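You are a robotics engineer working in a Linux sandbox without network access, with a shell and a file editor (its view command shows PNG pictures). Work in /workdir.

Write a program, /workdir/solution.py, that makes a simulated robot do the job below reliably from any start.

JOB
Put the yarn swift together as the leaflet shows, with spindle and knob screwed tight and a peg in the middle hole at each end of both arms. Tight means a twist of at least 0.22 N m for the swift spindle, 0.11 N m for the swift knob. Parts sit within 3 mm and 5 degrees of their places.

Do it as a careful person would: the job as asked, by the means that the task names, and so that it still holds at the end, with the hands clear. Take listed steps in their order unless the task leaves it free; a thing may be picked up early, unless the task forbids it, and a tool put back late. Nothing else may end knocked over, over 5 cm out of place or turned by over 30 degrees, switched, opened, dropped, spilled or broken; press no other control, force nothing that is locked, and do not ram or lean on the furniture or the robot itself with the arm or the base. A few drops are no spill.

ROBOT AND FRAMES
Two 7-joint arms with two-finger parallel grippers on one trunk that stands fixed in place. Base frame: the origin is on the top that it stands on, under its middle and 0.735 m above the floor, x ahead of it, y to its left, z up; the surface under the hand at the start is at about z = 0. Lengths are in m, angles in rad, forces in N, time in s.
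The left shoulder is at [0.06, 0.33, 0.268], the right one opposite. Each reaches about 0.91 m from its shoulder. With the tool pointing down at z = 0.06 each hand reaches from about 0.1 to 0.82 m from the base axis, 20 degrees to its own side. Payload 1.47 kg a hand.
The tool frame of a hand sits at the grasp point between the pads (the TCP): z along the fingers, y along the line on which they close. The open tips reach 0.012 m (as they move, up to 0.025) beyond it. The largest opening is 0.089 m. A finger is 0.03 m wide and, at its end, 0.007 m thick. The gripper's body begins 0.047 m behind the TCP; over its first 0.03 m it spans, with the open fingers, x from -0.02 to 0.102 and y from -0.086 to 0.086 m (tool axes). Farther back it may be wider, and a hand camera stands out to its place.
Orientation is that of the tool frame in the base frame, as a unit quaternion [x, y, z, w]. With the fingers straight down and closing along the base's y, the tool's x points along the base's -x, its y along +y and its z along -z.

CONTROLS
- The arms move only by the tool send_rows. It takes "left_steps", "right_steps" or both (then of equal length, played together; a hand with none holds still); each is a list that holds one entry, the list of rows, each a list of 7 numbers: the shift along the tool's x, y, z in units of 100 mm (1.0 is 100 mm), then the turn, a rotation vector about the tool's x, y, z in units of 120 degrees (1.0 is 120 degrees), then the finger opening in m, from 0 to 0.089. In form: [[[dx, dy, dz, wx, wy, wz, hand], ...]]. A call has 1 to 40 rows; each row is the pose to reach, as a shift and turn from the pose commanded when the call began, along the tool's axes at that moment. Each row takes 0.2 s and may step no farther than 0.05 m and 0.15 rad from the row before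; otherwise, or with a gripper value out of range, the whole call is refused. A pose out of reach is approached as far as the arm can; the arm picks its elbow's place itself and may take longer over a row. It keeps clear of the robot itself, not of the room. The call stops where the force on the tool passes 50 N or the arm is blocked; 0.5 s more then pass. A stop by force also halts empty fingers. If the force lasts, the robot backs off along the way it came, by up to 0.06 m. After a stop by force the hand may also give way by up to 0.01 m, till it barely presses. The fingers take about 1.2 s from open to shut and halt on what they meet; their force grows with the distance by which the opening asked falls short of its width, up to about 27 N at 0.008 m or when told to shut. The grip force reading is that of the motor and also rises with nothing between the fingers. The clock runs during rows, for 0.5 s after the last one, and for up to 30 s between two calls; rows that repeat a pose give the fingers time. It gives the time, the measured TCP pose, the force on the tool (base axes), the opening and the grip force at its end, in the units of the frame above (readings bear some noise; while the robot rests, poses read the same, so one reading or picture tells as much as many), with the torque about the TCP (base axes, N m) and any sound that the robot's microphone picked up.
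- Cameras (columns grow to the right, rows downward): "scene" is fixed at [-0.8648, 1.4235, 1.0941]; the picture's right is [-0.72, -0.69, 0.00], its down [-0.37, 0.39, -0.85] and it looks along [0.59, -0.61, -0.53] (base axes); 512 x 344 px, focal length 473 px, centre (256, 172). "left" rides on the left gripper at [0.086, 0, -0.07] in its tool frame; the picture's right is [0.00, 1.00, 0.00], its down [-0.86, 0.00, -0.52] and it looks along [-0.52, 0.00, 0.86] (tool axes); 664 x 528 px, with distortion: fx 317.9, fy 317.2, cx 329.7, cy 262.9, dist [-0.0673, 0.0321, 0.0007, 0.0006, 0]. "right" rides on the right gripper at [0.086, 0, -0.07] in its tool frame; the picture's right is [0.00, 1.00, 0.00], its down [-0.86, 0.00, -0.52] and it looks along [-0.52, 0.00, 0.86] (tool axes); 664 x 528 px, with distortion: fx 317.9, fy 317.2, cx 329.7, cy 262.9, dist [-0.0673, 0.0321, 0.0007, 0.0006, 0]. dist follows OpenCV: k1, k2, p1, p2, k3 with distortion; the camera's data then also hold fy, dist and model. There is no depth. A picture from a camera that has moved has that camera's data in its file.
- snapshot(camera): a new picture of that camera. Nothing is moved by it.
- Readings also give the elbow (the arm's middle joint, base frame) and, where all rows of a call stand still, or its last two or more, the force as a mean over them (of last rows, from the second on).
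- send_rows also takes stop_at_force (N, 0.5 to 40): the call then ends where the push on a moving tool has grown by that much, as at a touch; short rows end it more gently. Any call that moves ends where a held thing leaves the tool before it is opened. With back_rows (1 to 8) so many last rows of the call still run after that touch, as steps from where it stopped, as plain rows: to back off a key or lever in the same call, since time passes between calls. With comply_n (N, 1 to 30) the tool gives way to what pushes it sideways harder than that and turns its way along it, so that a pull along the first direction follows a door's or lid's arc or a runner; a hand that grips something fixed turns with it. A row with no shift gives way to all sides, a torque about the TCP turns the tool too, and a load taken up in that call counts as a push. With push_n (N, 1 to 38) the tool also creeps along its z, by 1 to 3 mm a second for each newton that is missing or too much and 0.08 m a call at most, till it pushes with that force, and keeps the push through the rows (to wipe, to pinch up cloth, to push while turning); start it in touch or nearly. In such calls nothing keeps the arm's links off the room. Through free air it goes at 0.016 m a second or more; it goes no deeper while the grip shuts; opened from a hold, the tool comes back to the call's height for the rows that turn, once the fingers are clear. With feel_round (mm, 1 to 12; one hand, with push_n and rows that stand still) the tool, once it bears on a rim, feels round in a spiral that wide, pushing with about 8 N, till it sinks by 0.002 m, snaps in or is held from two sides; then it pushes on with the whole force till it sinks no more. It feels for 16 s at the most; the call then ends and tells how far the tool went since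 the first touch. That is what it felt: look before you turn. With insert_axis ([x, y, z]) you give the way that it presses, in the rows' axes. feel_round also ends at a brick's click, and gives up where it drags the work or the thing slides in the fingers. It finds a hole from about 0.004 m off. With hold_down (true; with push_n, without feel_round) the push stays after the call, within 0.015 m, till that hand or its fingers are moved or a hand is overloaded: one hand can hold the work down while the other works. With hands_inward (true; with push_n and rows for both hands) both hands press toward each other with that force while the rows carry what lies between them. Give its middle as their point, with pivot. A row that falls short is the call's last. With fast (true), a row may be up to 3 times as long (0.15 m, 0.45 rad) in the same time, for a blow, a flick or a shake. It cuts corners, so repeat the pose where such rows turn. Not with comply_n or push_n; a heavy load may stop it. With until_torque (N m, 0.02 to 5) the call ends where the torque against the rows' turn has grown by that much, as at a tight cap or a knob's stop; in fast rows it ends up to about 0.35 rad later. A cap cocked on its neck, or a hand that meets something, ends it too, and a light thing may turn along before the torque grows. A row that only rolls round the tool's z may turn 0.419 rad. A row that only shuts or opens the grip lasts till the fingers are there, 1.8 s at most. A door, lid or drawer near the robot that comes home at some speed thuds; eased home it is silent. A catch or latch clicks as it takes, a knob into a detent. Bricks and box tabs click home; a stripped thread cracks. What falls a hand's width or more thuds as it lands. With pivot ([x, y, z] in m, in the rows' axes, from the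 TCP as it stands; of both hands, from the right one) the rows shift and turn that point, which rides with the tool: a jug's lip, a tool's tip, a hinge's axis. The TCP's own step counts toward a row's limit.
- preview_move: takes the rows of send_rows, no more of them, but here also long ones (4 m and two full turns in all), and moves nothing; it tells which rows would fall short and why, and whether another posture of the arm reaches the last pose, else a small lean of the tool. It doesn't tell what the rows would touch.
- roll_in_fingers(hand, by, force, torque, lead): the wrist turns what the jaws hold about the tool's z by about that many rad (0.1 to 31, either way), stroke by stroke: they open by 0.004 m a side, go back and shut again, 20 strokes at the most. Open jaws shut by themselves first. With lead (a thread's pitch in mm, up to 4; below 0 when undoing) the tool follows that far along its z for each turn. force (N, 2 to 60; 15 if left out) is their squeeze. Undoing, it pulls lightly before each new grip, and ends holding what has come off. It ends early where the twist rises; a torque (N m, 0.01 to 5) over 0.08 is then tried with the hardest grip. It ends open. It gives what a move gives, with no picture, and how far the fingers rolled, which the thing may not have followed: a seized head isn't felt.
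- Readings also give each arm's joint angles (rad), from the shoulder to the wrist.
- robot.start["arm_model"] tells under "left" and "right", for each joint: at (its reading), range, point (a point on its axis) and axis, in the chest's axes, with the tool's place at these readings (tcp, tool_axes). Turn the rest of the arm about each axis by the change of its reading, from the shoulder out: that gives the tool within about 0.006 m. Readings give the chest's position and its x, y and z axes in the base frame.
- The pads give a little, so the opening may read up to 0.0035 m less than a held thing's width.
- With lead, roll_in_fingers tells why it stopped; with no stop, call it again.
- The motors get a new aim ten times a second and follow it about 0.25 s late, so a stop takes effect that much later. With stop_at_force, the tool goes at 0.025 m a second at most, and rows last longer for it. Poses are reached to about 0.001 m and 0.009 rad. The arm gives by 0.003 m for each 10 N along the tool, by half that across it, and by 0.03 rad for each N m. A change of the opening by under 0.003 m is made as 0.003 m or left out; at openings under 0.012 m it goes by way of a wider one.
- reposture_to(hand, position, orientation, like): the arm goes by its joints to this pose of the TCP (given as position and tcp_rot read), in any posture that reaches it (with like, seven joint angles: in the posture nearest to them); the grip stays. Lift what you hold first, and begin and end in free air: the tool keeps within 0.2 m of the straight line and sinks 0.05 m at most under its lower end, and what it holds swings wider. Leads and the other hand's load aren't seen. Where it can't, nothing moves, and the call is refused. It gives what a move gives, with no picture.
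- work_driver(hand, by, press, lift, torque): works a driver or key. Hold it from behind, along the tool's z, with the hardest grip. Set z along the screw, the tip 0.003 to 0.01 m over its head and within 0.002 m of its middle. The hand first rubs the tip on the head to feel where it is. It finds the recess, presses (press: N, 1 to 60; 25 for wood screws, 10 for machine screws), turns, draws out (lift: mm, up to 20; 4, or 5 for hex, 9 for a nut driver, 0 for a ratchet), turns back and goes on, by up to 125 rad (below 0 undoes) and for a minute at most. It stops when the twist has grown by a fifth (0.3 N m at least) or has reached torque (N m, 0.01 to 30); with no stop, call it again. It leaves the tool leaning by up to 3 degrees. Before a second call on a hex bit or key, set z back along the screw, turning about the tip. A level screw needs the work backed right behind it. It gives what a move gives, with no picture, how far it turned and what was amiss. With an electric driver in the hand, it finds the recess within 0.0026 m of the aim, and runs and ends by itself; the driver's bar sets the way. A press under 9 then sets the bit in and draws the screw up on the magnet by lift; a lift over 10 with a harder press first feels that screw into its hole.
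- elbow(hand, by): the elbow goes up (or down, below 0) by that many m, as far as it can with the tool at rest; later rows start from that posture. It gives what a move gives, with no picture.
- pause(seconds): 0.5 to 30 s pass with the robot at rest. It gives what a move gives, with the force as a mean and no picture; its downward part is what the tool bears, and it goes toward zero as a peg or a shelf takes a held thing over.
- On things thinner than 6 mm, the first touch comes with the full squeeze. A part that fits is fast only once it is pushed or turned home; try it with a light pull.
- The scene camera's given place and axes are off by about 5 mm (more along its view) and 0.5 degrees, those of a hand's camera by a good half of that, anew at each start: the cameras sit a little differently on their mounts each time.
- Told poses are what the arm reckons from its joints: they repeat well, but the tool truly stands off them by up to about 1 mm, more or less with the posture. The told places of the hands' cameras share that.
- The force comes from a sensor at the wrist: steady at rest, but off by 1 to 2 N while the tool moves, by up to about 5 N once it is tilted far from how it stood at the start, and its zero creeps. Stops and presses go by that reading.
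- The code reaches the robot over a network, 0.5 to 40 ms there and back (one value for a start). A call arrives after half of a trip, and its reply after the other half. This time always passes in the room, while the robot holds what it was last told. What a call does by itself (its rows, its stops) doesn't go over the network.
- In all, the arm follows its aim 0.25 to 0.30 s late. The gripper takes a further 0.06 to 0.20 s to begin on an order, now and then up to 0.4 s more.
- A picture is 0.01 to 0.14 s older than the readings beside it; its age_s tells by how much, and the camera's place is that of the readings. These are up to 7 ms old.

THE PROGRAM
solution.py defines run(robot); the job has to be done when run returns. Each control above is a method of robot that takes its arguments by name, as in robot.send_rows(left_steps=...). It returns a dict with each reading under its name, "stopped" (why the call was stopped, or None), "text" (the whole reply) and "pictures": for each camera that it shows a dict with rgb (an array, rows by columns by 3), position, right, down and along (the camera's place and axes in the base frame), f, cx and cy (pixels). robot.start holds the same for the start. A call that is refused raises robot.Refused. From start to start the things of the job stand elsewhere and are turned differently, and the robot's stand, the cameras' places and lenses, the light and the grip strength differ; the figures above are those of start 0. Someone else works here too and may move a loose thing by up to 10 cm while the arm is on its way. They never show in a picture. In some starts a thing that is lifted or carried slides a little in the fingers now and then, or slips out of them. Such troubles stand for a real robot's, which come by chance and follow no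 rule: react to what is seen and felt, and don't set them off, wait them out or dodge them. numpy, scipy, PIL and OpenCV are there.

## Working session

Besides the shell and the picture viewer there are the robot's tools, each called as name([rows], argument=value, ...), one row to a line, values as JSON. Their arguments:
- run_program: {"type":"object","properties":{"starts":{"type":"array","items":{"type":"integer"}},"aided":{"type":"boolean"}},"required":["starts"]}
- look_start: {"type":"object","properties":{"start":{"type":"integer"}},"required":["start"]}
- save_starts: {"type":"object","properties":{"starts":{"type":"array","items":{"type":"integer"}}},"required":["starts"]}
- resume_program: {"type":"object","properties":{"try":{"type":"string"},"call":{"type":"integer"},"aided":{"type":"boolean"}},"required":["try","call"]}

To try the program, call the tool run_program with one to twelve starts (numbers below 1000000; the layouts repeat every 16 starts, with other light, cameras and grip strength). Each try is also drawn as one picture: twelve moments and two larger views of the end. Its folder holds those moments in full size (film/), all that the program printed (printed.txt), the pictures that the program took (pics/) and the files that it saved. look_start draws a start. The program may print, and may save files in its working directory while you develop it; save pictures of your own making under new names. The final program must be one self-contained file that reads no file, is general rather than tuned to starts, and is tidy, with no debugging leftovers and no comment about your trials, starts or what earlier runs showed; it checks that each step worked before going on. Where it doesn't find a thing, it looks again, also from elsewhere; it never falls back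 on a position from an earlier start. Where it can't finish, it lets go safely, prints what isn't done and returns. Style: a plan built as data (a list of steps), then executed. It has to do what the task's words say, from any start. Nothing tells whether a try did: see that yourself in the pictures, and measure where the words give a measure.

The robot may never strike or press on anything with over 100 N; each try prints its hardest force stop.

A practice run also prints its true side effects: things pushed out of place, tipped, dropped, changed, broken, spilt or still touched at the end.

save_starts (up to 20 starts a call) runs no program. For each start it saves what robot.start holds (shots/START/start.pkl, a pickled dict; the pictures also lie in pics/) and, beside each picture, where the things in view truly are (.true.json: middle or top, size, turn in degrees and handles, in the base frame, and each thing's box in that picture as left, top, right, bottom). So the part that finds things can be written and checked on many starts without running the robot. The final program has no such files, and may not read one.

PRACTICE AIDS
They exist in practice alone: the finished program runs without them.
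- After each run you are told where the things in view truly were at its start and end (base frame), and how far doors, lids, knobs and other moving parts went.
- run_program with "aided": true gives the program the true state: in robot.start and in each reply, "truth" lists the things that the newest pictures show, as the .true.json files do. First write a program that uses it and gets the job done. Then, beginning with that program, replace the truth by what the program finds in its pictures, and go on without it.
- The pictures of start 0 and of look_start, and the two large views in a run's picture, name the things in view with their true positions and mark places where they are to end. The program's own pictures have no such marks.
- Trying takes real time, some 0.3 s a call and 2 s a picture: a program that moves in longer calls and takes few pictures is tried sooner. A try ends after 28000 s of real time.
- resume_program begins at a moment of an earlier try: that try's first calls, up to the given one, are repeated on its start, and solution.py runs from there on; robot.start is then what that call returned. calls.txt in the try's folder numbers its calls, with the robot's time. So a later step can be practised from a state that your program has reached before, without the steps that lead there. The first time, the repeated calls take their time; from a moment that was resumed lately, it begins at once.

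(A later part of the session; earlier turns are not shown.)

```bash
cd /workdir && ls && wc -l src/* && cat runs/031_start19/log.txt | head -150
```

```text
_all.py
build.py
dev.py
e1.py
e2.py
e3.py
e4.py
e5.py
e6.py
e7.py
e8.py
ed.py
lg.py
lib0.py
lib1.py
mk.py
mock.py
mont.py
o1.txt
o2.txt
parts1.py
pics
pv.py
pv2.py
runs
sh.py
shim.py
shots
solution.py
src
src_017
src_020
src_027
st.py
start0
t1.py
t10.py
t11.py
t12.py
t13.py
t14.py
t15.py
t16.py
t17.py
t18.py
t19.py
t2.py
t20.py
t21.py
t22.py
t23.py
t24.py
t25.py
t26.py
t27.py
t28.py
t29.py
t3.py
t4.py
t5.py
t6.py
t7.py
t8.py
t9.py
tab.py
tr.sh
vis1.py
x1.py
x18.py
x19.py
x21.py
x22.py
x23.py
x24.py
x25.py
x26.py
x27.py
x28.py
x29.py
x30.py
x31.py
xw.py
  222 src/a_geom.py
  266 src/b_see.py
  189 src/c_find.py
  221 src/d_hand.py
  339 src/e_work.py
  420 src/f_job.py
 1657 total
=== STEP 18 call 449
=== put peg 4
    first_in_reach to the peg 4: R [0.28, -0.1, 0.11, -3.04, 0.0, 0.0] c0.50 0.038  0.1s
      #451 983s send r n18  [ 340.3 -357.6  159.7] w33.6 F [-0.4  0.3  0.4] T [-0.04 -0.04  0.  ] 
      #452 984s send r n1  [ 340.3 -357.6  159.6] w37.6 F [-0.2  0.1  0.6] T [-0.02 -0.02  0.  ] 
      #453 shot 0 right
    locate ('peg 4', 'q0.91', '(341.5 -358.2 27.0 y0.2 t0.0)', 'err [ 1.5 -0.2 -0.5] true [0.34, -0.358, 0.062] y-90 t0') 0.3s
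    first_in_reach to the peg 4: R [0.28, -0.1, 0.11, -3.04, 0.0, 0.0] c0.02 0.038  0.0s
      #455 986s send r n3  [ 341.9 -357.7  159.3] w37.6 F [-0.5  0.4  0.5] T [-0.07 -0.06  0.  ] 
      #456 989s send r n13 {'stop_at_force': 5} [ 341.7 -358.1  109.5] w37.6 F [-0.3  0.1  0.5] T [-0.03 -0.03  0.  ] 
      #457 shot 1 right
      #458 991s send r n1  [ 341.6 -358.1  109.6] w19.6 F [-0.3  0.2  0.1] T [-0.03 -0.01 -0.01] 
    close_on ('peg 4', 'sh0.97', '(341.2 -358.3 26.4 y0.5 t0.1)', 'err [ 1.2 -0.3 -1.1] true [0.34, -0.358, 0.062] y-90 t0', 'grip', '(-0.2 -0.0 83.2 y-0.9 t179.9)') 0.2s
      #459 993s send r n7  [ 342.  -358.2  129.6] w19.6 F [-0.3  0.1  0.2] T [-0.02 -0.02  0.  ] 
    first_in_reach to the place of the peg 4: R [0.31, 1.12, 0.16, -2.67, -0.0, 0.0] c0.17   0.1s
      #461 998s send r n22  [194.7 -54.4 211.1] w19.6 F [-0.2  0.1  0. ] T [-0.01 -0.01  0.  ] 
      #462 998s send r n1  [194.6 -54.4 211.1] w19.6 F [-0.2  0.4  0.2] T [-0.06 -0.02 -0.01] 
    first_in_reach to hold the peg 3: L [0.57, -0.72, 0.16, -3.2, 0.0, 0.0] c0.50 0.038  0.1s
      #464 1004s send l n22  [521.8 174.4 215.2] w45.6 F [0.6 0.1 0.2] T [0.02 0.09 0.  ] 
      #465 1006s send l n9  [483.9 -43.9 214.4] w45.6 F [-0.3 -0.3  0.1] T [ 0.06 -0.05  0.01] 
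      #466 1008s send l n1  [483.9 -43.9 214.4] w37.6 F [-0.1 -0.2  0.2] T [ 0.04 -0.03  0.01] 
      #467 shot 2 left
    sight_swift ('sh0.94', [('lower foot', '0.94', '(339.3 -49.9 9.0 y90.8 t0.0)'), ('lower arm', '1.00', '(339.3 -49.9 63.4 y92.4 t0.0)'), ('upper arm', '0.89', '(339.3 -49.9 63.4 y2.2 t0.0)')], 'err [ 0.3  0.1 -0. ] true [0.339, -0.05, 0.02] y-89 t0') 1.1s
      #468 1010s send l n3  [484.  -44.  214.3] w37.6 F [ 0.1 -0.3  0.1] T [0.06 0.01 0.01] 
      #469 1013s send l n13 {'stop_at_force': 5} [484.2 -44.7 163.8] w37.6 F [ 0.1 -0.2  0.1] T [0.05 0.01 0.01] 
      #470 shot 3 left
      #471 1014s send l n1  [484.4 -44.5 164.3] w19.6 F [ 0.1 -0.2  0.1] T [0.05 0.01 0.01] 
    close_on ('peg 3', 'sh0.85', '(484.5 -45.7 81.1 y92.2 t0.0)', 'err [ 1.6 -1.7  0.6] true [0.483, -0.044, 0.115] y4 t0', 'grip', '(1.1 -0.0 83.2 y-136.9 t179.9)') 0.2s
    hold_peg ('left', array([ 0.1, -0.2,  0.1])) 2.1s
      #472 shot 4 right
    sight_load ('sh0.87 q0.87', 'grip', '(-1.0 0.0 83.2 y-0.9 t179.9)', 'err [-0.2  0.5 -0.6] true [0.195, -0.056, 0.163] y1 t0') 0.2s
    sight_swift ('sh0.74', [('lower foot', '0.46', '(338.7 -49.4 9.0 y91.1 t0.0)'), ('lower arm', '0.77', '(338.7 -49.4 63.4 y92.2 t0.0)'), ('upper arm', '0.85', '(338.7 -49.4 63.4 y2.1 t0.0)')], 'err [-0.3  0.6 -0. ] true [0.339, -0.05, 0.02] y-89 t0') 1.2s
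      #473 1018s send r n5  [193.6 -54.  184.5] w19.6 F [0.  0.  0.1] T [0.   0.01 0.  ] 
      #474 shot 5 right
    sight_load ('sh0.85 q0.85', 'grip', '(-0.5 -0.1 83.3 y-0.8 t179.5)', 'err [ 0.7  0.  -0.3] true [0.193, -0.055, 0.136] y1 t0') 0.2s
    rock sh0.72 hole z 81.47  tip radial -0.04 tang 0.26 depth -3.74
      #475 shot 6 right
    sight_load ('sh0.86 q0.86', 'grip', '(-0.7 -0.1 83.3 y-0.8 t179.6)', 'err [-0.3 -0.1 -0.3] true [0.194, -0.055, 0.136] y1 t0') 0.3s
    rock sh0.74 hole z 81.49  tip radial -0.09 tang 0.39 depth -3.69
TRIAL held 0 0
      #476 1020s send r n1  [193.6 -53.9 184.6] w19.6 F [-0.2  0.1  0.3] T [ 0.   -0.02  0.  ] 
      #477 1025s send r n23 {'stop_at_force': 3} [194.2 -52.8 163.1] w19.6 F [-0.8  0.1  2.9] T [-0.04 -0.02  0.  ] 
      #478 1026s send r n2  [194.2 -52.9 163.1] w19.6 F [-0.6  0.2  2.8] T [-0.03 -0.06  0.  ] 
    feel_in (True, 'over floor -1.6', 'free', array([-0.2,  0.1,  0.3])) 0.0s
      #479 1028s send r n7  [193.7 -53.2 183.2] w19.6 F [-0.3  0.1  0.1] T [-0.02 -0.04 -0.01] 
      #480 shot 7 right
    sight_load ('sh0.86 q0.86', 'grip', '(-0.9 -0.2 83.4 y-0.8 t179.5)', 'err [-0.2  0.5 -0.7] true [0.194, -0.055, 0.135] y1 t0') 0.2s
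    rock sh0.70 hole z 81.32  tip radial -0.17 tang 0.22 depth -2.53
TRIAL held 0.6 0
      #481 1029s send r n1  [192.7 -53.1 182.6] w19.6 F [-0.6  0.2  0.1] T [-0.02 -0.08 -0.01] 
      #482 1031s send r n22 {'stop_at_force': 3} [193.1 -52.5 177.6] w19.6 F [-0.1  0.   0.2] T [-0.02  0.   -0.01] stopped in row 8 (right hand): TOUCH
      #483 1033s send r n9  [194.1 -52.9 176.1] w19.6 F [-0.2  0.1  0.2] T [-0.03  0.04 -0.01] 
      #484 1034s send r n2  [194.1 -53.  176.1] w19.6 F [-0.5  0.1  0.2] T [-0.02 -0.02 -0.01] 
      #485 1038s send r n15 {'stop_at_force': 3} [193.8 -52.7 162.7] w19.6 F [-0.5  0.1  0.9] T [-0.02 -0.07  0.  ] stopped in row 15 (right hand): TOUCH
      #486 1039s send r n2  [193.8 -52.6 162.8] w19.6 F [-0.4  0.1  0.8] T [-0.02 -0.04  0.  ] 
    feel_in (True, 'over floor -2.0', 'free', array([-0.6,  0.2,  0.1])) 0.1s
      #487 1041s send r n7  [193.4 -53.2 182.9] w19.6 F [-0.5  0.5  0.3] T [-0.07 -0.05 -0.01] 
      #488 shot 8 right
    sight_load ('sh0.85 q0.85', 'grip', '(-1.0 0.0 83.4 y-0.8 t179.5)', 'err [ 0.6  0.4 -1. ] true [0.193, -0.055, 0.135] y1 t0') 0.2s
    rock sh0.74 hole z 81.11  tip radial 0.08 tang 0.39 depth -2.38
TRIAL held -0.6 0
      #489 1042s send r n1  [194.5 -53.4 183.8] w19.6 F [-0.3  0.   0.4] T [ 0.   -0.03 -0.01] 
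      #490 1045s send r n22 {'stop_at_force': 3} [194.2 -52.5 176.3] w19.6 F [-0.4  0.3  0. ] T [-0.06 -0.02 -0.01] stopped in row 10 (right hand): TOUCH
      #491 1047s send r n9  [194.9 -53.3 175.3] w19.6 F [-1.1  0.   0.3] T [-0.03  0.04 -0.01] 
      #492 1048s send r n2  [194.9 -53.3 175.3] w19.6 F [-0.9  0.3  0.1] T [-0.07  0.06 -0.01] 
      #493 1051s send r n14 {'stop_at_force': 3} [194.7 -52.3 162. ] w19.6 F [-1.1  0.1  1.5] T [-0.03 -0.01 -0.01] 
      #494 1052s send r n2  [194.7 -52.4 161.9] w19.6 F [-1.   0.1  1.8] T [-0.02 -0.04  0.  ] 
    feel_in (True, 'over floor -2.9', 'free', array([-0.3,  0. ,  0.4])) 0.1s
      #495 1054s send r n7  [194.8 -52.5 182. ] w19.6 F [-0.4  0.3  0. ] T [-0.05 -0.04 -0.01] 
      #496 shot 9 right
    sight_load ('sh0.88 q0.88', 'grip', '(-1.3 -0.4 83.4 y-0.8 t179.5)', 'err [-0.3 -0.2 -0.9] true [0.195, -0.054, 0.134] y1 t0') 0.2s
    rock sh0.76 hole z 81.38  tip radial -0.55 tang 0.05 depth -1.21
TRIAL held 0 0.8
      #497 1056s send r n2  [194.2 -53.6 183.7] w19.6 F [-0.4  0.2  0.1] T [-0.04 -0.04  0.  ] 
      #498 1060s send r n22 {'stop_at_force': 3} [194.5 -52.9 162. ] w19.6 F [-0.4  0.6  1.3] T [-0.05  0.01  0.  ] 
      #499 1062s send r n2  [194.5 -53.  162. ] w19.6 F [-0.6  0.2  0.9] T [-0.01 -0.05  0.  ] 
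    feel_in (True, 'over floor -2.8', 'free', array([-0.4,  0.2,  0.1])) 0.0s
      #500 1063s send r n7  [194.4 -54.  182.2] w19.6 F [ 0.   0.4 -0.2] T [-0.06  0.02 -0.01] 
   W [([484, -45, 117], 0), ([194, -55, 134], 0), ([334, 95, 115], 0), ([344, -194, 115], 0), ([339, -50, 20], 0)]
      #502 shot 10 right
    sight_load ('sh0.86 q0.86', 'grip', '(-0.4 0.1 83.5 y-0.8 t179.1)', 'err [ 0.7 -0.1 -0.8] true [0.194, -0.055, 0.134] y1 t0') 0.2s
    rock sh0.72 hole z 81.28  tip radial -0.32 tang 0.60 depth -1.43
TRIAL held 1 0
      #503 1065s send r n2  [193.6 -52.4 183.7] w19.6 F [0.1 0.4 0.2] T [-0.07  0.02 -0.01] 
      #504 1070s send r n22 {'stop_at_force': 3} [193.6 -52.9 162.4] w19.6 F [-0.1  0.2  0.5] T [-0.03 -0.01  0.  ] 
      #505 1071s send r n2  [193.5 -52.9 162.5] w19.6 F [-0.4  0.3  0.3] T [-0.06 -0.05 -0.01] 
    feel_in (True, 'over floor -2.4', 'free', array([0.1, 0.4, 0.2])) 0.0s
      #506 1073s send r n7  [193.1 -52.9 182.5] w19.6 F [-0.3  0.2  0.3] T [-0.04 -0.03 -0.01] 
      #507 shot 11 right
    sight_load ('sh0.86 q0.86', 'grip', '(-1.1 -0.3 83.5 y-0.8 t179.4)', 'err [ 0.2 -0.4 -0.5] true [0.193, -0.054, 0.134] y1 t0') 0.2s
    rock sh0.77 hole z 81.26  tip radial 0.37 tang 0.51 depth -1.70
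TRIAL held -1 0
      #508 1074s send r n2  [194.3 -52.3 183.2] w19.6 F [-0.2  0.  -0.2] T [-0.01 -0.02  0.  ] 
      #509 1077s send r n22 {'stop_at_force': 3} [194.2 -52.1 176. ] w19.6 F [-0.5  0.   0.1] T [-0.01 -0.04 -0.01] stopped in row 10 (right hand): TOUCH
      #510 1079s send r n9  [194.9 -52.4 174.7] w19.6 F [-1.1 -0.1  0.5] T [0.   0.08 0.  ] 
      #511 1080s send r n2  [194.9 -52.4 174.7] w19.6 F [-1.3  0.1  0.4] T [-0.02  0.03 -0.01] 
      #512 1083s send r n13 {'stop_at_force': 3} [195.1 -52.  162.2] w19.6 F [-0.5  0.2  0.7] T [-0.02  0.02  0.  ] 
      #513 1084s send r n2  [195.1 -52.  162.3] w19.6 F [-0.6  0.3  0.5] T [-0.05 -0.01  0.  ] 
    feel_in (True, 'over floor -2.6', 'free', array([-0.2,  0. , -0.2])) 0.1s
      #514 1086s send r n7  [194.5 -51.9 182.8] w19.6 F [-0.5  0.   0. ] T [-0.01 -0.06 -0.01] 
      #515 shot 12 right
    sight_load ('sh0.83 q0.83', 'grip', '(-1.5 -0.2 83.6 y-0.8 t179.6)', 'err [-0.3 -0.6 -1.3] true [0.195, -0.053, 0.135] y1 t0') 0.2s
    rock sh0.75 hole z 81.48  tip radial -0.28 tang 0.16 depth -1.75
TRIAL held 0 -1
      #516 1087s send r n2  [194.6 -51.2 183.4] w19.6 F [-0.3 -0.1  0. ] T [ 0.01 -0.04  0.  ] 
      #517 1092s send r n22 {'stop_at_force': 3} [194.9 -51.  162. ] w19.6 F [-0.3  0.1  0.3] T [-0.02 -0.03  0.  ] 
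      #518 1093s send r n2  [194.9 -50.9 162.2] w19.6 F [-0.4  0.   0.4] T [-0.02 -0.05 -0.01] 
    feel_in (True, 'over floor -2.8', 'free', array([-0.3, -0.1,  0. ])) 0.0s
      #519 1095s send r n7  [194.7 -51.3 181.9] w19.6 F [-0.3  0.3  0.1] T [-0.05 -0.03 -0.01] 
      #520 shot 13 right
    sight_load ('sh0.85 q0.85', 'grip', '(-1.5 -0.4 83.6 y-0.8 t179.6)', 'err [-0.3 -0.  -1.2] true [0.195, -0.053, 0.134] y1 t0') 0.4s
    rock sh0.75 hole z 81.40  tip radial -0.33 tang 0.62 depth -0.88
TRIAL held 1.5 0
      #521 1097s send r n2  [192.7 -51.  183.9] w19.6 F [-0.2  0.2  0.1] T [-0.04 -0.02 -0.01] 
      #522 1100s send r n23 {'stop_at_force': 3} [193.5 -50.1 175.4] w19.6 F [ 0.2 -0.1  1.1] T [-0.04 -0.04 -0.01] stopped in row 12 (right hand): TOUCH
      #523 1102s send r n9  [193.3 -50.5 173.1] w19.6 F [ 0.  -0.1  0.3] T [ 0.    0.01 -0.01] 
      #524 1103s send r n2  [193.4 -50.3 173.4] w19.6 F [-0.2  0.1  0. ] T [-0.04 -0.02 -0.01] 
      #525 1106s send r n12 {'stop_at_force': 3} [193.6 -50.3 162.5] w19.6 F [-0.2 -0.1  0.5] T [ 0.   -0.02 -0.01] 
      #526 1107s send r n2  [193.6 -50.3 162.7] w19.6 F [-0.2  0.   0.6] T [-0.02 -0.02 -0.01] 
    feel_in (True, 'over floor -2.3', 'free', array([-0.2,  0.2,  0.1])) 0.1s
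      #527 1109s send r n7  [193.3 -50.3 182.6] w19.6 F [-0.3  0.2 -0.1] T [-0.04 -0.03 -0.01] 
   W [([484, -46, 119], 1), ([193, -52, 134], 0), ([336, 95, 115], 0), ([342, -194, 115], 0), ([339, -50, 20], 0)]
      #529 shot 14 right
    sight_load ('sh0.79 q0.79', 'grip', '(-2.0 -0.1 83.6 y-0.8 t179.9)', 'err [ 0.6 -0.4 -0.5] true [0.193, -0.052, 0.134] y1 t0') 0.2s
    rock sh0.74 hole z 81.46  tip radial 0.03 tang 0.29 depth -1.50
TRIAL held -1.5 0
      #530 1110s send r n2  [194.7 -50.3 183.9] w19.6 F [-0.4  0.1  0.1] T [-0.04 -0.04 -0.01] 
      #531 1113s send r n23 {'stop_at_force': 3} [195.4 -49.9 176.2] w19.6 F [-0.3  0.1  0.6] T [-0.04  0.05 -0.01] stopped in row 11 (right hand): TOUCH
      #532 1115s send r n9  [195.4 -50.3 175.3] w19.6 F [-1.5 -0.3  1.1] T [-0.04  0.2  -0.02] 
      #533 1116s send r n2  [195.2 -50.3 175.4] w19.6 F [-1.3  0.1  0.8] T [-0.05  0.04 -0.01] 
      #534 1118s send r n14 {'stop_at_force': 3} [195.4 -49.6 174.2] w19.6 F [-0.3  0.   0.1] T [-0.01  0.   -0.01] stopped in row 4 (right hand): TOUCH
      #535 1120s send r n9  [195.5 -50.7 172.6] w19.6 F [-0.9 -0.1  0.5] T [ 0.    0.03 -0.01] 
      #536 1121s send r n2  [195.5 -50.7 172.6] w19.6 F [-0.8 -0.1  0.3] T [ 0.    0.02 -0.01] 
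      #537 1124s send r n11 {'stop_at_force': 3} [195.7 -50.4 162.3] w19.6 F [-1.1  0.4  0.5] T [-0.06  0.02 -0.01] 
      #538 1125s send r n2  [195.9 -50.4 162.5] w19.6 F [-1.4  0.   0.4] T [-0.01  0.   -0.01] 
    feel_in (True, 'over floor -2.5', 'free', array([-0.4,  0.1,  0.1])) 0.1s
      #539 1127s send r n7  [196.  -50.6 182.1] w19.6 F [-0.3  0.   0.1] T [ 0.   -0.03 -0.01] 
      #540 shot 15 right
    sight_load ('sh0.92 q0.92', 'grip', '(-0.7 -1.0 83.6 y-0.8 t178.8)', 'err [ 0.6 -0.  -1. ] true [0.195, -0.052, 0.134] y1 t0') 0.2s
    rock sh0.73 hole z 81.37  tip radial -0.65 tang 0.43 depth -1.09
TRIAL held 1 1
      #541 1128s send r n2  [194.3 -51.3 184.1] w19.6 F [0.  0.1 0.3] T [-0.03  0.02 -0.02] 
      #542 1133s send r n23 {'stop_at_force': 3} [194.8 -50.9 162.1] w19.6 F [-0.3  0.1  0.4] T [-0.01 -0.04  0.  ] 
      #543 1134s send r n2  [194.8 -50.9 162.1] w19.6 F [-0.3  0.   0.5] T [-0.02 -0.03  0.  ] 
    feel_in (True, 'over floor -2.9', 'free', array([0. , 0.1, 0.3])) 0.0s
      #544 1136s send r n7  [194.7 -51.  181.9] w19.6 F [-0.4  0.   0.2] T [ 0.   -0.05  0.  ] 
      #545 shot 16 right
    sight_load ('sh0.85 q0.85', 'grip', '(-1.2 -0.7 83.7 y-0.8 t179.1)', 'err [ 0.5 -0.7 -1.3] true [0.194, -0.052, 0.134] y1 t0') 0.2s
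    rock sh0.76 hole z 81.29  tip radial 0.05 tang 0.36 depth -0.92
TRIAL held -1 -1
```

```bash
cd /workdir && cat src/f_job.py
```

```text
# ---------------------------------------------------------------- the job

RADII = np.array([0, 0.6, 1.1, 1.6, 1.0, 0.4, 1.4, 2.0, 2.6, 2.0, 1.3, 0.6]) / 1000    # of the circles that seek a hole
PRELOAD = 0.0015            # how far the hand aims below a rim while it circles
SEATED = 0.0018             # a part that stops less than this above its rest is in
STROKE = (-0.75, -5.45)     # the tool's twist at the beginning and the end of a screwing stroke
TRIES = 3                   # to put a part in, each after a fresh look
ATTEMPTS = 4                # for each step


class Job(Bench):
    """The steps that the plan is made of."""
    home = None     # the pose in which the lower foot was found

    def take_stock(self, step):
        """Find the board and all the parts."""
        views = self.survey()
        every = sum(views.values(), [])
        self.scene.find_board(every)
        foot = self.parts['lower foot']
        found = self.scene.search(foot, every, around=self.scene.board.middle, radius=0.13)
        if found is None:
            raise Setback('the lower foot is not seen on the board')
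        foot.pose = found.pose
        for hand in self.hands:
            self.calibrate(hand, foot, views[hand])
        for part in self.parts.values():
            if part.shape is not RACK:
                found = self.scene.search(part, every)
                part.pose = found.pose if found else part.pose
        self.scene.find_board(every)
        pegs = np.array([part.pose[:2, 3] for part in self.scene.known() if part.shape is PEG])
        if len(pegs) > 1:
            row = np.linalg.svd(pegs - pegs.mean(0))[2][0]
            self.parts['rack'].pose = pose((*pegs.mean(0), BOARD_TOP), (0, 0, heading(row)))
        backward = foot.pose[:3, 0] @ self.scene.board.pose[:3, 0] < 0
        self.home = foot.pose = squared(foot) @ about(z=PI * backward)
        foot.base = self.scene.board

    # Putting a part on

    def seat(self, step):
        return self.parts[step.on].pose @ step.offset

    def put(self, step):
        """Bring a part to its seat, and see that it sits there."""
        part, seat, partner = self.parts[step.part], self.seat(step), self.partner(step)
        if not part.base:
            self.make_room(part.at(seat))
            uncrossed = [hand for hand in self.hands if not partner or hand.outward * (seat - partner.pose)[1, 3] > -0.15]
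            hand = self.fetch(part, seat, uncrossed)
            self.insert(hand, step)
            self.sight_swift(views := [hand.look()])
            if self.in_place(part, views):
                return
        if not self.still_on(part):
            raise Setback(f'the {part.name} is not seen in its place')

    def still_on(self, part):
        """Whether a mounted part is seen in its place from above; if not, it counts as loose again."""
        self.sight_swift(views := self.overlook(part.middle))
        if not self.in_place(part, views):
            part.base = None
        return part.base is not None

    def make_room(self, bar):
        """Clear loose parts away from where a bar is to go."""
        for other in self.scene.known(bar) if bar.shape.length else ():
            if not other.base and other.shape not in (BLOCK, RACK) and in_the_way(other, bar):
                self.set_down(self.pick(other, self.hands).hand)

    def choose_seating(self, hand, step):
        """How to turn the load on its seat, so that the hand has room and reach."""
        terrain, options, here = Terrain(self.scene, 0.004, hand.load), [], hand.polar(hand.aim, hand.twist)
        for turn in turns(hand.load.shape):
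            tcp = shift(z=step.rest) @ self.seat(step) @ turn @ inv(hand.grip)
            if terrain.clearance(apply(tcp, gripper_points(round(hand.width + 0.014, 3)))) > -0.003:
                there = hand.polar(tcp)
                cost = hand.strain(tcp) + 0.1 * abs(there[1] + there[3] - here[1] - here[3])
                if hand.load.shape is KNOB:     # leave the wrist a whole stroke
                    cost += abs(there[3] - STROKE[0])
                if hand.load.shape is PEG:      # an arm's rocking is best seen from its side
                    cost += 0.5 * abs(tcp[:3, 0] @ self.seat(step)[:3, 0])
                options.append(Option(cost, hand, tcp, step.entry - step.rest + 0.03))
        tcp = self.first_in_reach(options, f'to the place of the {step.part}').tcp
        return inv(shift(z=step.rest) @ self.seat(step)) @ tcp @ hand.grip

    def insert(self, hand, step):
        """Sight the load and its seat in one picture, bring them together and let go."""
        part = hand.load
        for _ in range(TRIES):
            turn = self.choose_seating(hand, step)
            self.travel(hand, shift(z=step.entry + 0.03) @ self.seat(step) @ turn @ inv(hand.grip))
            if self.partner(step) and self.other(hand).opening > 0:
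                self.hold_peg(self.other(hand), self.partner(step))
            view, free_force = hand.look(), hand.force
            self.sight_load(hand, view)
            self.sight_swift([view])
            goal = self.seat(step) @ turn @ inv(hand.grip)
            hand.glide(shift(z=step.entry + 0.004) @ goal, 0.01)
            if step.enter(self, hand, step, free_force):
                break
            hand.rise(goal[2, 3] + step.entry + 0.01 - hand.aim[2, 3], 0.004)
        else:
            raise Setback(f'the {part.name} does not go into its place')
        self.release(hand)
        part.pose, part.base = shift(z=step.rest) @ self.seat(step), self.parts[step.on]
        hand.rise(HOVER)
        self.empty_hands()

    def feel_in(self, hand, step, free_force):
        """Lower the load till it rests; where it catches, circle with a light push till it sinks."""
        floor, caught = (hand.tcp - hand.load.pose + self.seat(step))[2, 3] + step.rest, math.inf
        while hand.lower(floor - 0.003, 3, 0.001) and hand.tcp[2, 3] > floor + SEATED:
            if hand.tcp[2, 3] < caught - 0.0012:
                caught, centre, laps = hand.tcp[2, 3], shift(z=-PRELOAD) @ hand.aim, zip(RADII, RADII[1:])
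            for first, last in laps:
                hand.circle(centre, first, last)
                if hand.force[2] - free_force[2] < 1.2:
                    break
            else:
                hand.ease(free_force)
                return False
            hand.ease(free_force)
        hand.ease(free_force)
        return True

    def catch_thread(self, hand, step, free_force):
        """Feel the load onto its thread and give it a first turn; it is on if it then holds against a light pull."""
        if not self.feel_in(hand, step, free_force):
            return False
        hand.roll(hand.twist - STROKE[1], 0.12, push_n=5, until_torque=0.15)
        hand.ease(free_force)
        holds = hand.send(line(hand.aim, shift(z=0.005) @ hand.aim, 0.0005), stop_at_force=2)
        hand.ease(free_force)
        return holds

    def steer_in(self, hand, step, _):
        """Lower a peg into a free arm.  That rocks on the spindle at the least push, so a touch is seen, not felt."""
        peg, arm = hand.load, self.parts[step.on]

        def offset():
            """The hole's place, and the way to it from the peg's tip."""
            seen = fit([arm], [hand.look()], ROCKING, others=self.scene.known(arm))
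            if seen.share() < 0.4:
                raise Setback(f'the {arm.name} is not seen under the {peg.name}')
            hole = (seen.pose @ step.offset)[:3, 3]
            return hole[2], hole - apply(peg.pose, [(0, 0, -step.entry)])[0]

        self.sight_load(hand, hand.look())
        level, way = offset()
        top = hand.tcp[2, 3] + way[2]
        for depth in (0.0065, step.entry - 0.0015):
            for radius in RADII[:8]:
                centre = shift(*way[:2], top - depth - hand.aim[2, 3]) @ hand.aim
                hand.send(line(hand.aim, centre, 0.001), stop_at_force=3)
                if radius:
                    hand.circle(centre, radius, 0)
                height, way = offset()
                if height > level - 0.001:
                    break
            else:
                return False
            way = np.zeros(3)
        for _ in range(7):      # till the shoulder bears on the arm
            hand.send([shift(z=-0.0007) @ hand.aim])
            if offset()[0] < level - 0.0006:
                return True
        return False

    def enter_peg(self, hand, step, free_force):
        held = self.other(hand).opening == 0
        return (self.feel_in if held else self.steer_in)(hand, step, free_force)

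    def partner(self, step):
        """The peg, if there is one, that already stands in the arm on which the step puts another."""
        return next((part for part in self.mounted() if part.shape is PEG and part.base.name == step.on), None)

    def hold_peg(self, hand, peg):
        """Grip a peg where it stands, so that its arm cannot rock and shake it out."""
        grasp = self.first_in_reach(self.grasp_options(peg, None, [hand]), f'to hold the {peg.name}')
        grip = inv(peg.pose) @ grasp.tcp
        self.travel(hand, grasp.hover)
        hand.set_opening(grasp.opening)
        self.sight_swift([hand.look()])
        self.close_on(hand, peg, peg.pose @ grip)
        hand.load = None

    # Screwing

    def on_axis(self, hand, part, twist):
        """The tool's pose for turning a standing part."""
        place = apply(part.pose, [(0, 0, 0.008 + TIP)])[0]
        return pose(place) @ tool(heading(place - hand.shoulder) + twist)

    def turner(self, part):
        return min(self.hands, key=lambda hand: hand.strain(self.on_axis(hand, part, -PI)))

    def straddle(self, hand, part, twist):
        """Come down round a mounted part, with open fingers."""
        self.travel(hand, shift(z=HOVER) @ self.on_axis(hand, part, twist))
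        hand.set_opening(part.shape.width + 0.016)
        self.sight_swift([hand.look()])
        hand.descend(self.on_axis(hand, part, twist), f'the {part.name}')

    def let_go(self, hand):
        self.release(hand)
        hand.aim = hand.tcp
        hand.rise(HOVER)

    def screw(self, step):
        """Turn a part down its thread, stroke by stroke, till it comes to bear on its seat."""
        part = self.parts[step.part]
        hand = self.turner(part)
        self.straddle(hand, part, STROKE[0])
        for _ in range(14):
            hand.set_opening(0.0)
            if hand.roll(hand.twist - STROKE[1], 0.12, push_n=7, until_torque=0.15):
                break
            hand.set_opening(part.shape.width + 0.012)
            part.pose = shift(z=max(self.seat(step)[2, 3] - part.pose[2, 3], -0.0009)) @ part.pose
            hand.aim = hand.tcp
            hand.roll(hand.twist - STROKE[0], 0.4)
            hand.glide(self.on_axis(hand, part, STROKE[0]))
        else:
            raise Setback(f'the {part.name} turns and turns without coming to bear')
        self.let_go(hand)
        part.pose = self.seat(step)
        self.sight_swift(views := [hand.look()])
        if not self.in_place(part, views) and not self.in_place(part, self.overlook(part.middle)):
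            raise Setback(f'the {part.name} has stopped turning, but is not seen down on its seat')

    def centre(self, step):
        """If the swift has crept over the board, slide it back by the part on its axis."""
        part, foot = self.parts[step.part], self.parts['lower foot']
        distance, angle = apart(foot.pose, self.home)
        if distance > 0.002 or angle > 0.03:
            hand = self.turner(part)
            self.straddle(hand, part, np.clip(hand.twist, STROKE[1], STROKE[0]))
            hand.set_opening(0.0)
            move = self.home @ inv(foot.pose)
            hand.play(line(hand.aim, move @ hand.aim, 0.002, 0.02))
            self.let_go(hand)
            for each in self.mounted():
                each.pose = move @ each.pose
            self.sight_swift([hand.look()])

    def steady(self):
        """Hold a foot by its end, leaning away from the middle.  Returns the hand that holds it."""
        feet, options = [self.parts['lower foot'], self.parts['upper foot']], []
        terrain = Terrain(self.scene, 0.003, *feet)
        for hand, foot, end, pitch in itertools.product(self.hands, feet, (0, PI), (-0.4, -0.25, -0.55)):
            tcp = foot.pose @ about(z=end) @ shift(0.1, 0, 0.018) @ tool(PI, pitch) @ shift(z=-0.015)
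            side = hand.outward * (tcp - foot.pose)[1, 3]
            if side > -0.03 and terrain.clearance(apply(tcp, gripper_points(0.048))) > 0:
                turner = self.other(hand).strain(self.on_axis(self.other(hand), feet[0], -PI))
                options.append(Option(hand.strain(tcp) + turner + abs(pitch + 0.4) - 15 * side, hand, tcp))
        hold = self.first_in_reach(options, 'to hold the feet')
        hand, grip = hold.hand, inv(feet[0].pose) @ hold.tcp
        self.travel(hand, hold.hover)
        hand.set_opening(0.048)
        self.sight_swift([hand.look()])
        hand.descend(feet[0].pose @ grip, 'the foot')
        hand.set_opening(0.0)
        return hand

    def tighten(self, step):
        """Twist a part till it bears the torque.  The feet are kept still by the other hand, or by a push."""
        part, holder, options = self.parts[step.part], None if step.push else self.steady(), []
        for hand, twist in itertools.product([self.other(holder)] if holder else self.hands, np.arange(-4.9, -0.7, 0.3)):
            tcp = self.on_axis(hand, part, twist)
            cost = hand.strain(tcp) + apart(hand.aim, tcp)[0]
            if holder:      # keep the camera on the far side
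                cost += 10 * (tcp @ about(z=0.2))[:3, 0] @ (holder.tcp - tcp)[:3, 3]
            options.append(Option(cost, hand, tcp))
        chosen = self.first_in_reach(options, f'to the {part.name}')
        hand, twist = chosen.hand, chosen.hand.polar(chosen.tcp)[3]
        self.straddle(hand, part, twist)
        push = {'push_n': step.push} if step.push else {}
        for torque in step.torques:     # a weak grip slips before it reaches the first
            hand.set_opening(0.0)
            if tight := hand.roll(0.48, 0.012, until_torque=torque, **push):
                break
            self.release(hand)
            hand.glide(self.on_axis(hand, part, twist))
        for each in filter(None, (hand, holder)):
            self.let_go(each)
            self.park(each)
        if not tight:
            self.screw(step)
            raise Setback(f'the {part.name} did not bear the twist')

    # Finishing

    def square_arms(self, step):
        """Press on the arms beside the knob, and swing them till they lie over the feet."""
        foot, knob = self.parts['lower foot'], self.parts['knob']
        arms = [part for part in self.mounted() if part.shape in ARMS]
        for _ in range(4):
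            swing = np.mean([wrap(heading(arm.pose[:3, 0]) - heading(foot.pose[:3, 0]), PI / 2) for arm in arms])
            if abs(swing) < 0.035:
                return
            hand = self.turner(knob)
            self.straddle(hand, knob, -PI)
            hand.lower(arms[0].pose[2, 3] + arms[0].shape.height + TIP - 0.006, 3, 0.001)
            hand.roll(swing, 0.02, push_n=8)
            hand.aim = hand.tcp
            hand.rise(HOVER, 0.005)
            for arm in arms:
                arm.pose = arm.pose @ about(z=-swing)
            self.sight_swift([hand.look()])
        raise Setback('the arms do not stay over the feet')

    def recount(self):
        """Find again any peg that has left its hole."""
        for peg in [part for part in self.mounted() if part.shape is PEG and not self.still_on(part)]:
            self.seek(peg)

    def inspect(self, step):
        """See that all the pegs still stand; put back those that do not, and then look again."""
        self.recount()
        missing = [each for each in step.steps if not self.parts[each.part].base]
        for each in missing:
            self.put(each)
        if missing:
            raise Setback('pegs had left their holes')

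    def empty_hands(self):
        for hand in self.hands:
            hand.aim = hand.tcp
            if hand.load is None and hand.opening == 0:
                self.let_go(hand)
        for hand in self.hands:
            if hand.load is not None:
                self.set_down(hand)

    def carry_out(self, step):
        """Do a step; after a setback, start it anew with empty hands and a fresh look.  Returns whether it is done."""
        for attempt in range(ATTEMPTS):
            try:
                if attempt:
                    self.empty_hands()
                if attempt and self.mounted():
                    self.find_swift()
                    self.recount()
                step.action(self, step)
                return True
            except (Setback, self.left.robot.Refused) as setback:
                print(f'{step}: {setback}')
        return False

    def withdraw(self):
        """Leave with empty hands; a load that finds no free spot is lowered where it is till it rests."""
        try:
            self.empty_hands()
        except Setback as setback:
            print(setback)
        for hand in self.hands:
            try:
                if hand.load is not None:
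                    hand.lower(0.0, 3, 0.003)
                    self.let_go(hand)
                self.park(hand)
            except Setback as setback:
                print(setback)


@dataclass
class Step:
    action: object
    part: str = ''
    on: str = ''                    # the part that it is placed by
    offset: np.ndarray = None       # its place in that part's frame
    entry: float = 0.0              # how far above its place it meets the rim or the tip
    rest: float = 0.0               # how far above its place it comes to rest on a thread
    enter: object = Job.feel_in     # how it is brought home from there
    torques: tuple = ()             # the twist to reach, and the least that will do
    push: float = 0.0
    steps: tuple = ()               # whose work is looked over

    def __str__(self):
        return f"{self.action.__name__.replace('_', ' ')} {self.part}".strip()


PARTS = {'lower foot': LOWER_FOOT, 'upper foot': UPPER_FOOT, 'lower arm': LOWER_ARM, 'upper arm': UPPER_ARM,
         **{f'peg {k}': PEG for k in range(1, 5)}, 'spindle': SPINDLE, 'knob': KNOB,
         'lower ring': RING, 'upper ring': RING, 'block': BLOCK, 'rack': RACK}
CROSSWISE = about(z=PI / 2)
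SPINDLE_PLACE = ('spindle', 'lower foot', shift(z=0.022))
KNOB_PLACE = ('knob', 'spindle', shift(z=0.0584))
PEG_STEPS = tuple(Step(Job.put, f'peg {k}', arm, shift(end * PEG_HOLES[1], 0, 0.018), entry=0.016, enter=Job.enter_peg)
                  for k, (arm, end) in enumerate(itertools.product(('lower arm', 'upper arm'), (-1, 1)), 1))

PLAN = [
    Step(Job.take_stock),
    Step(Job.put, 'upper foot', 'lower foot', CROSSWISE, entry=0.022),
    Step(Job.put, *SPINDLE_PLACE, entry=0.0165, rest=0.0063),
    Step(Job.screw, *SPINDLE_PLACE),
    Step(Job.centre, *SPINDLE_PLACE),
    Step(Job.tighten, *SPINDLE_PLACE, torques=(0.4, 0.3)),
    Step(Job.put, 'lower ring', 'spindle', shift(z=0.0244), entry=0.0446),
    Step(Job.put, 'lower arm', 'lower foot', shift(z=0.0544), entry=0.0366),
    Step(Job.put, 'upper arm', 'lower arm', CROSSWISE, entry=0.0276),
    Step(Job.put, 'upper ring', 'spindle', shift(z=0.0504), entry=0.0186),
    Step(Job.put, *KNOB_PLACE, entry=0.0106, rest=0.0074, enter=Job.catch_thread),
    Step(Job.screw, *KNOB_PLACE),
    Step(Job.centre, *KNOB_PLACE),
    Step(Job.tighten, *KNOB_PLACE, torques=(0.21, 0.16), push=10),
    Step(Job.square_arms),
    *PEG_STEPS,
    Step(Job.square_arms),
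    Step(Job.inspect, steps=PEG_STEPS),
]


def run(robot):
    job = Job(robot, [Part(name, shape) for name, shape in PARTS.items()])
    left_over = list(itertools.dropwhile(job.carry_out, PLAN))
    job.withdraw()
    print('Not done: ' + ', '.join(map(str, left_over)) if left_over else 'The swift is put together.')
```

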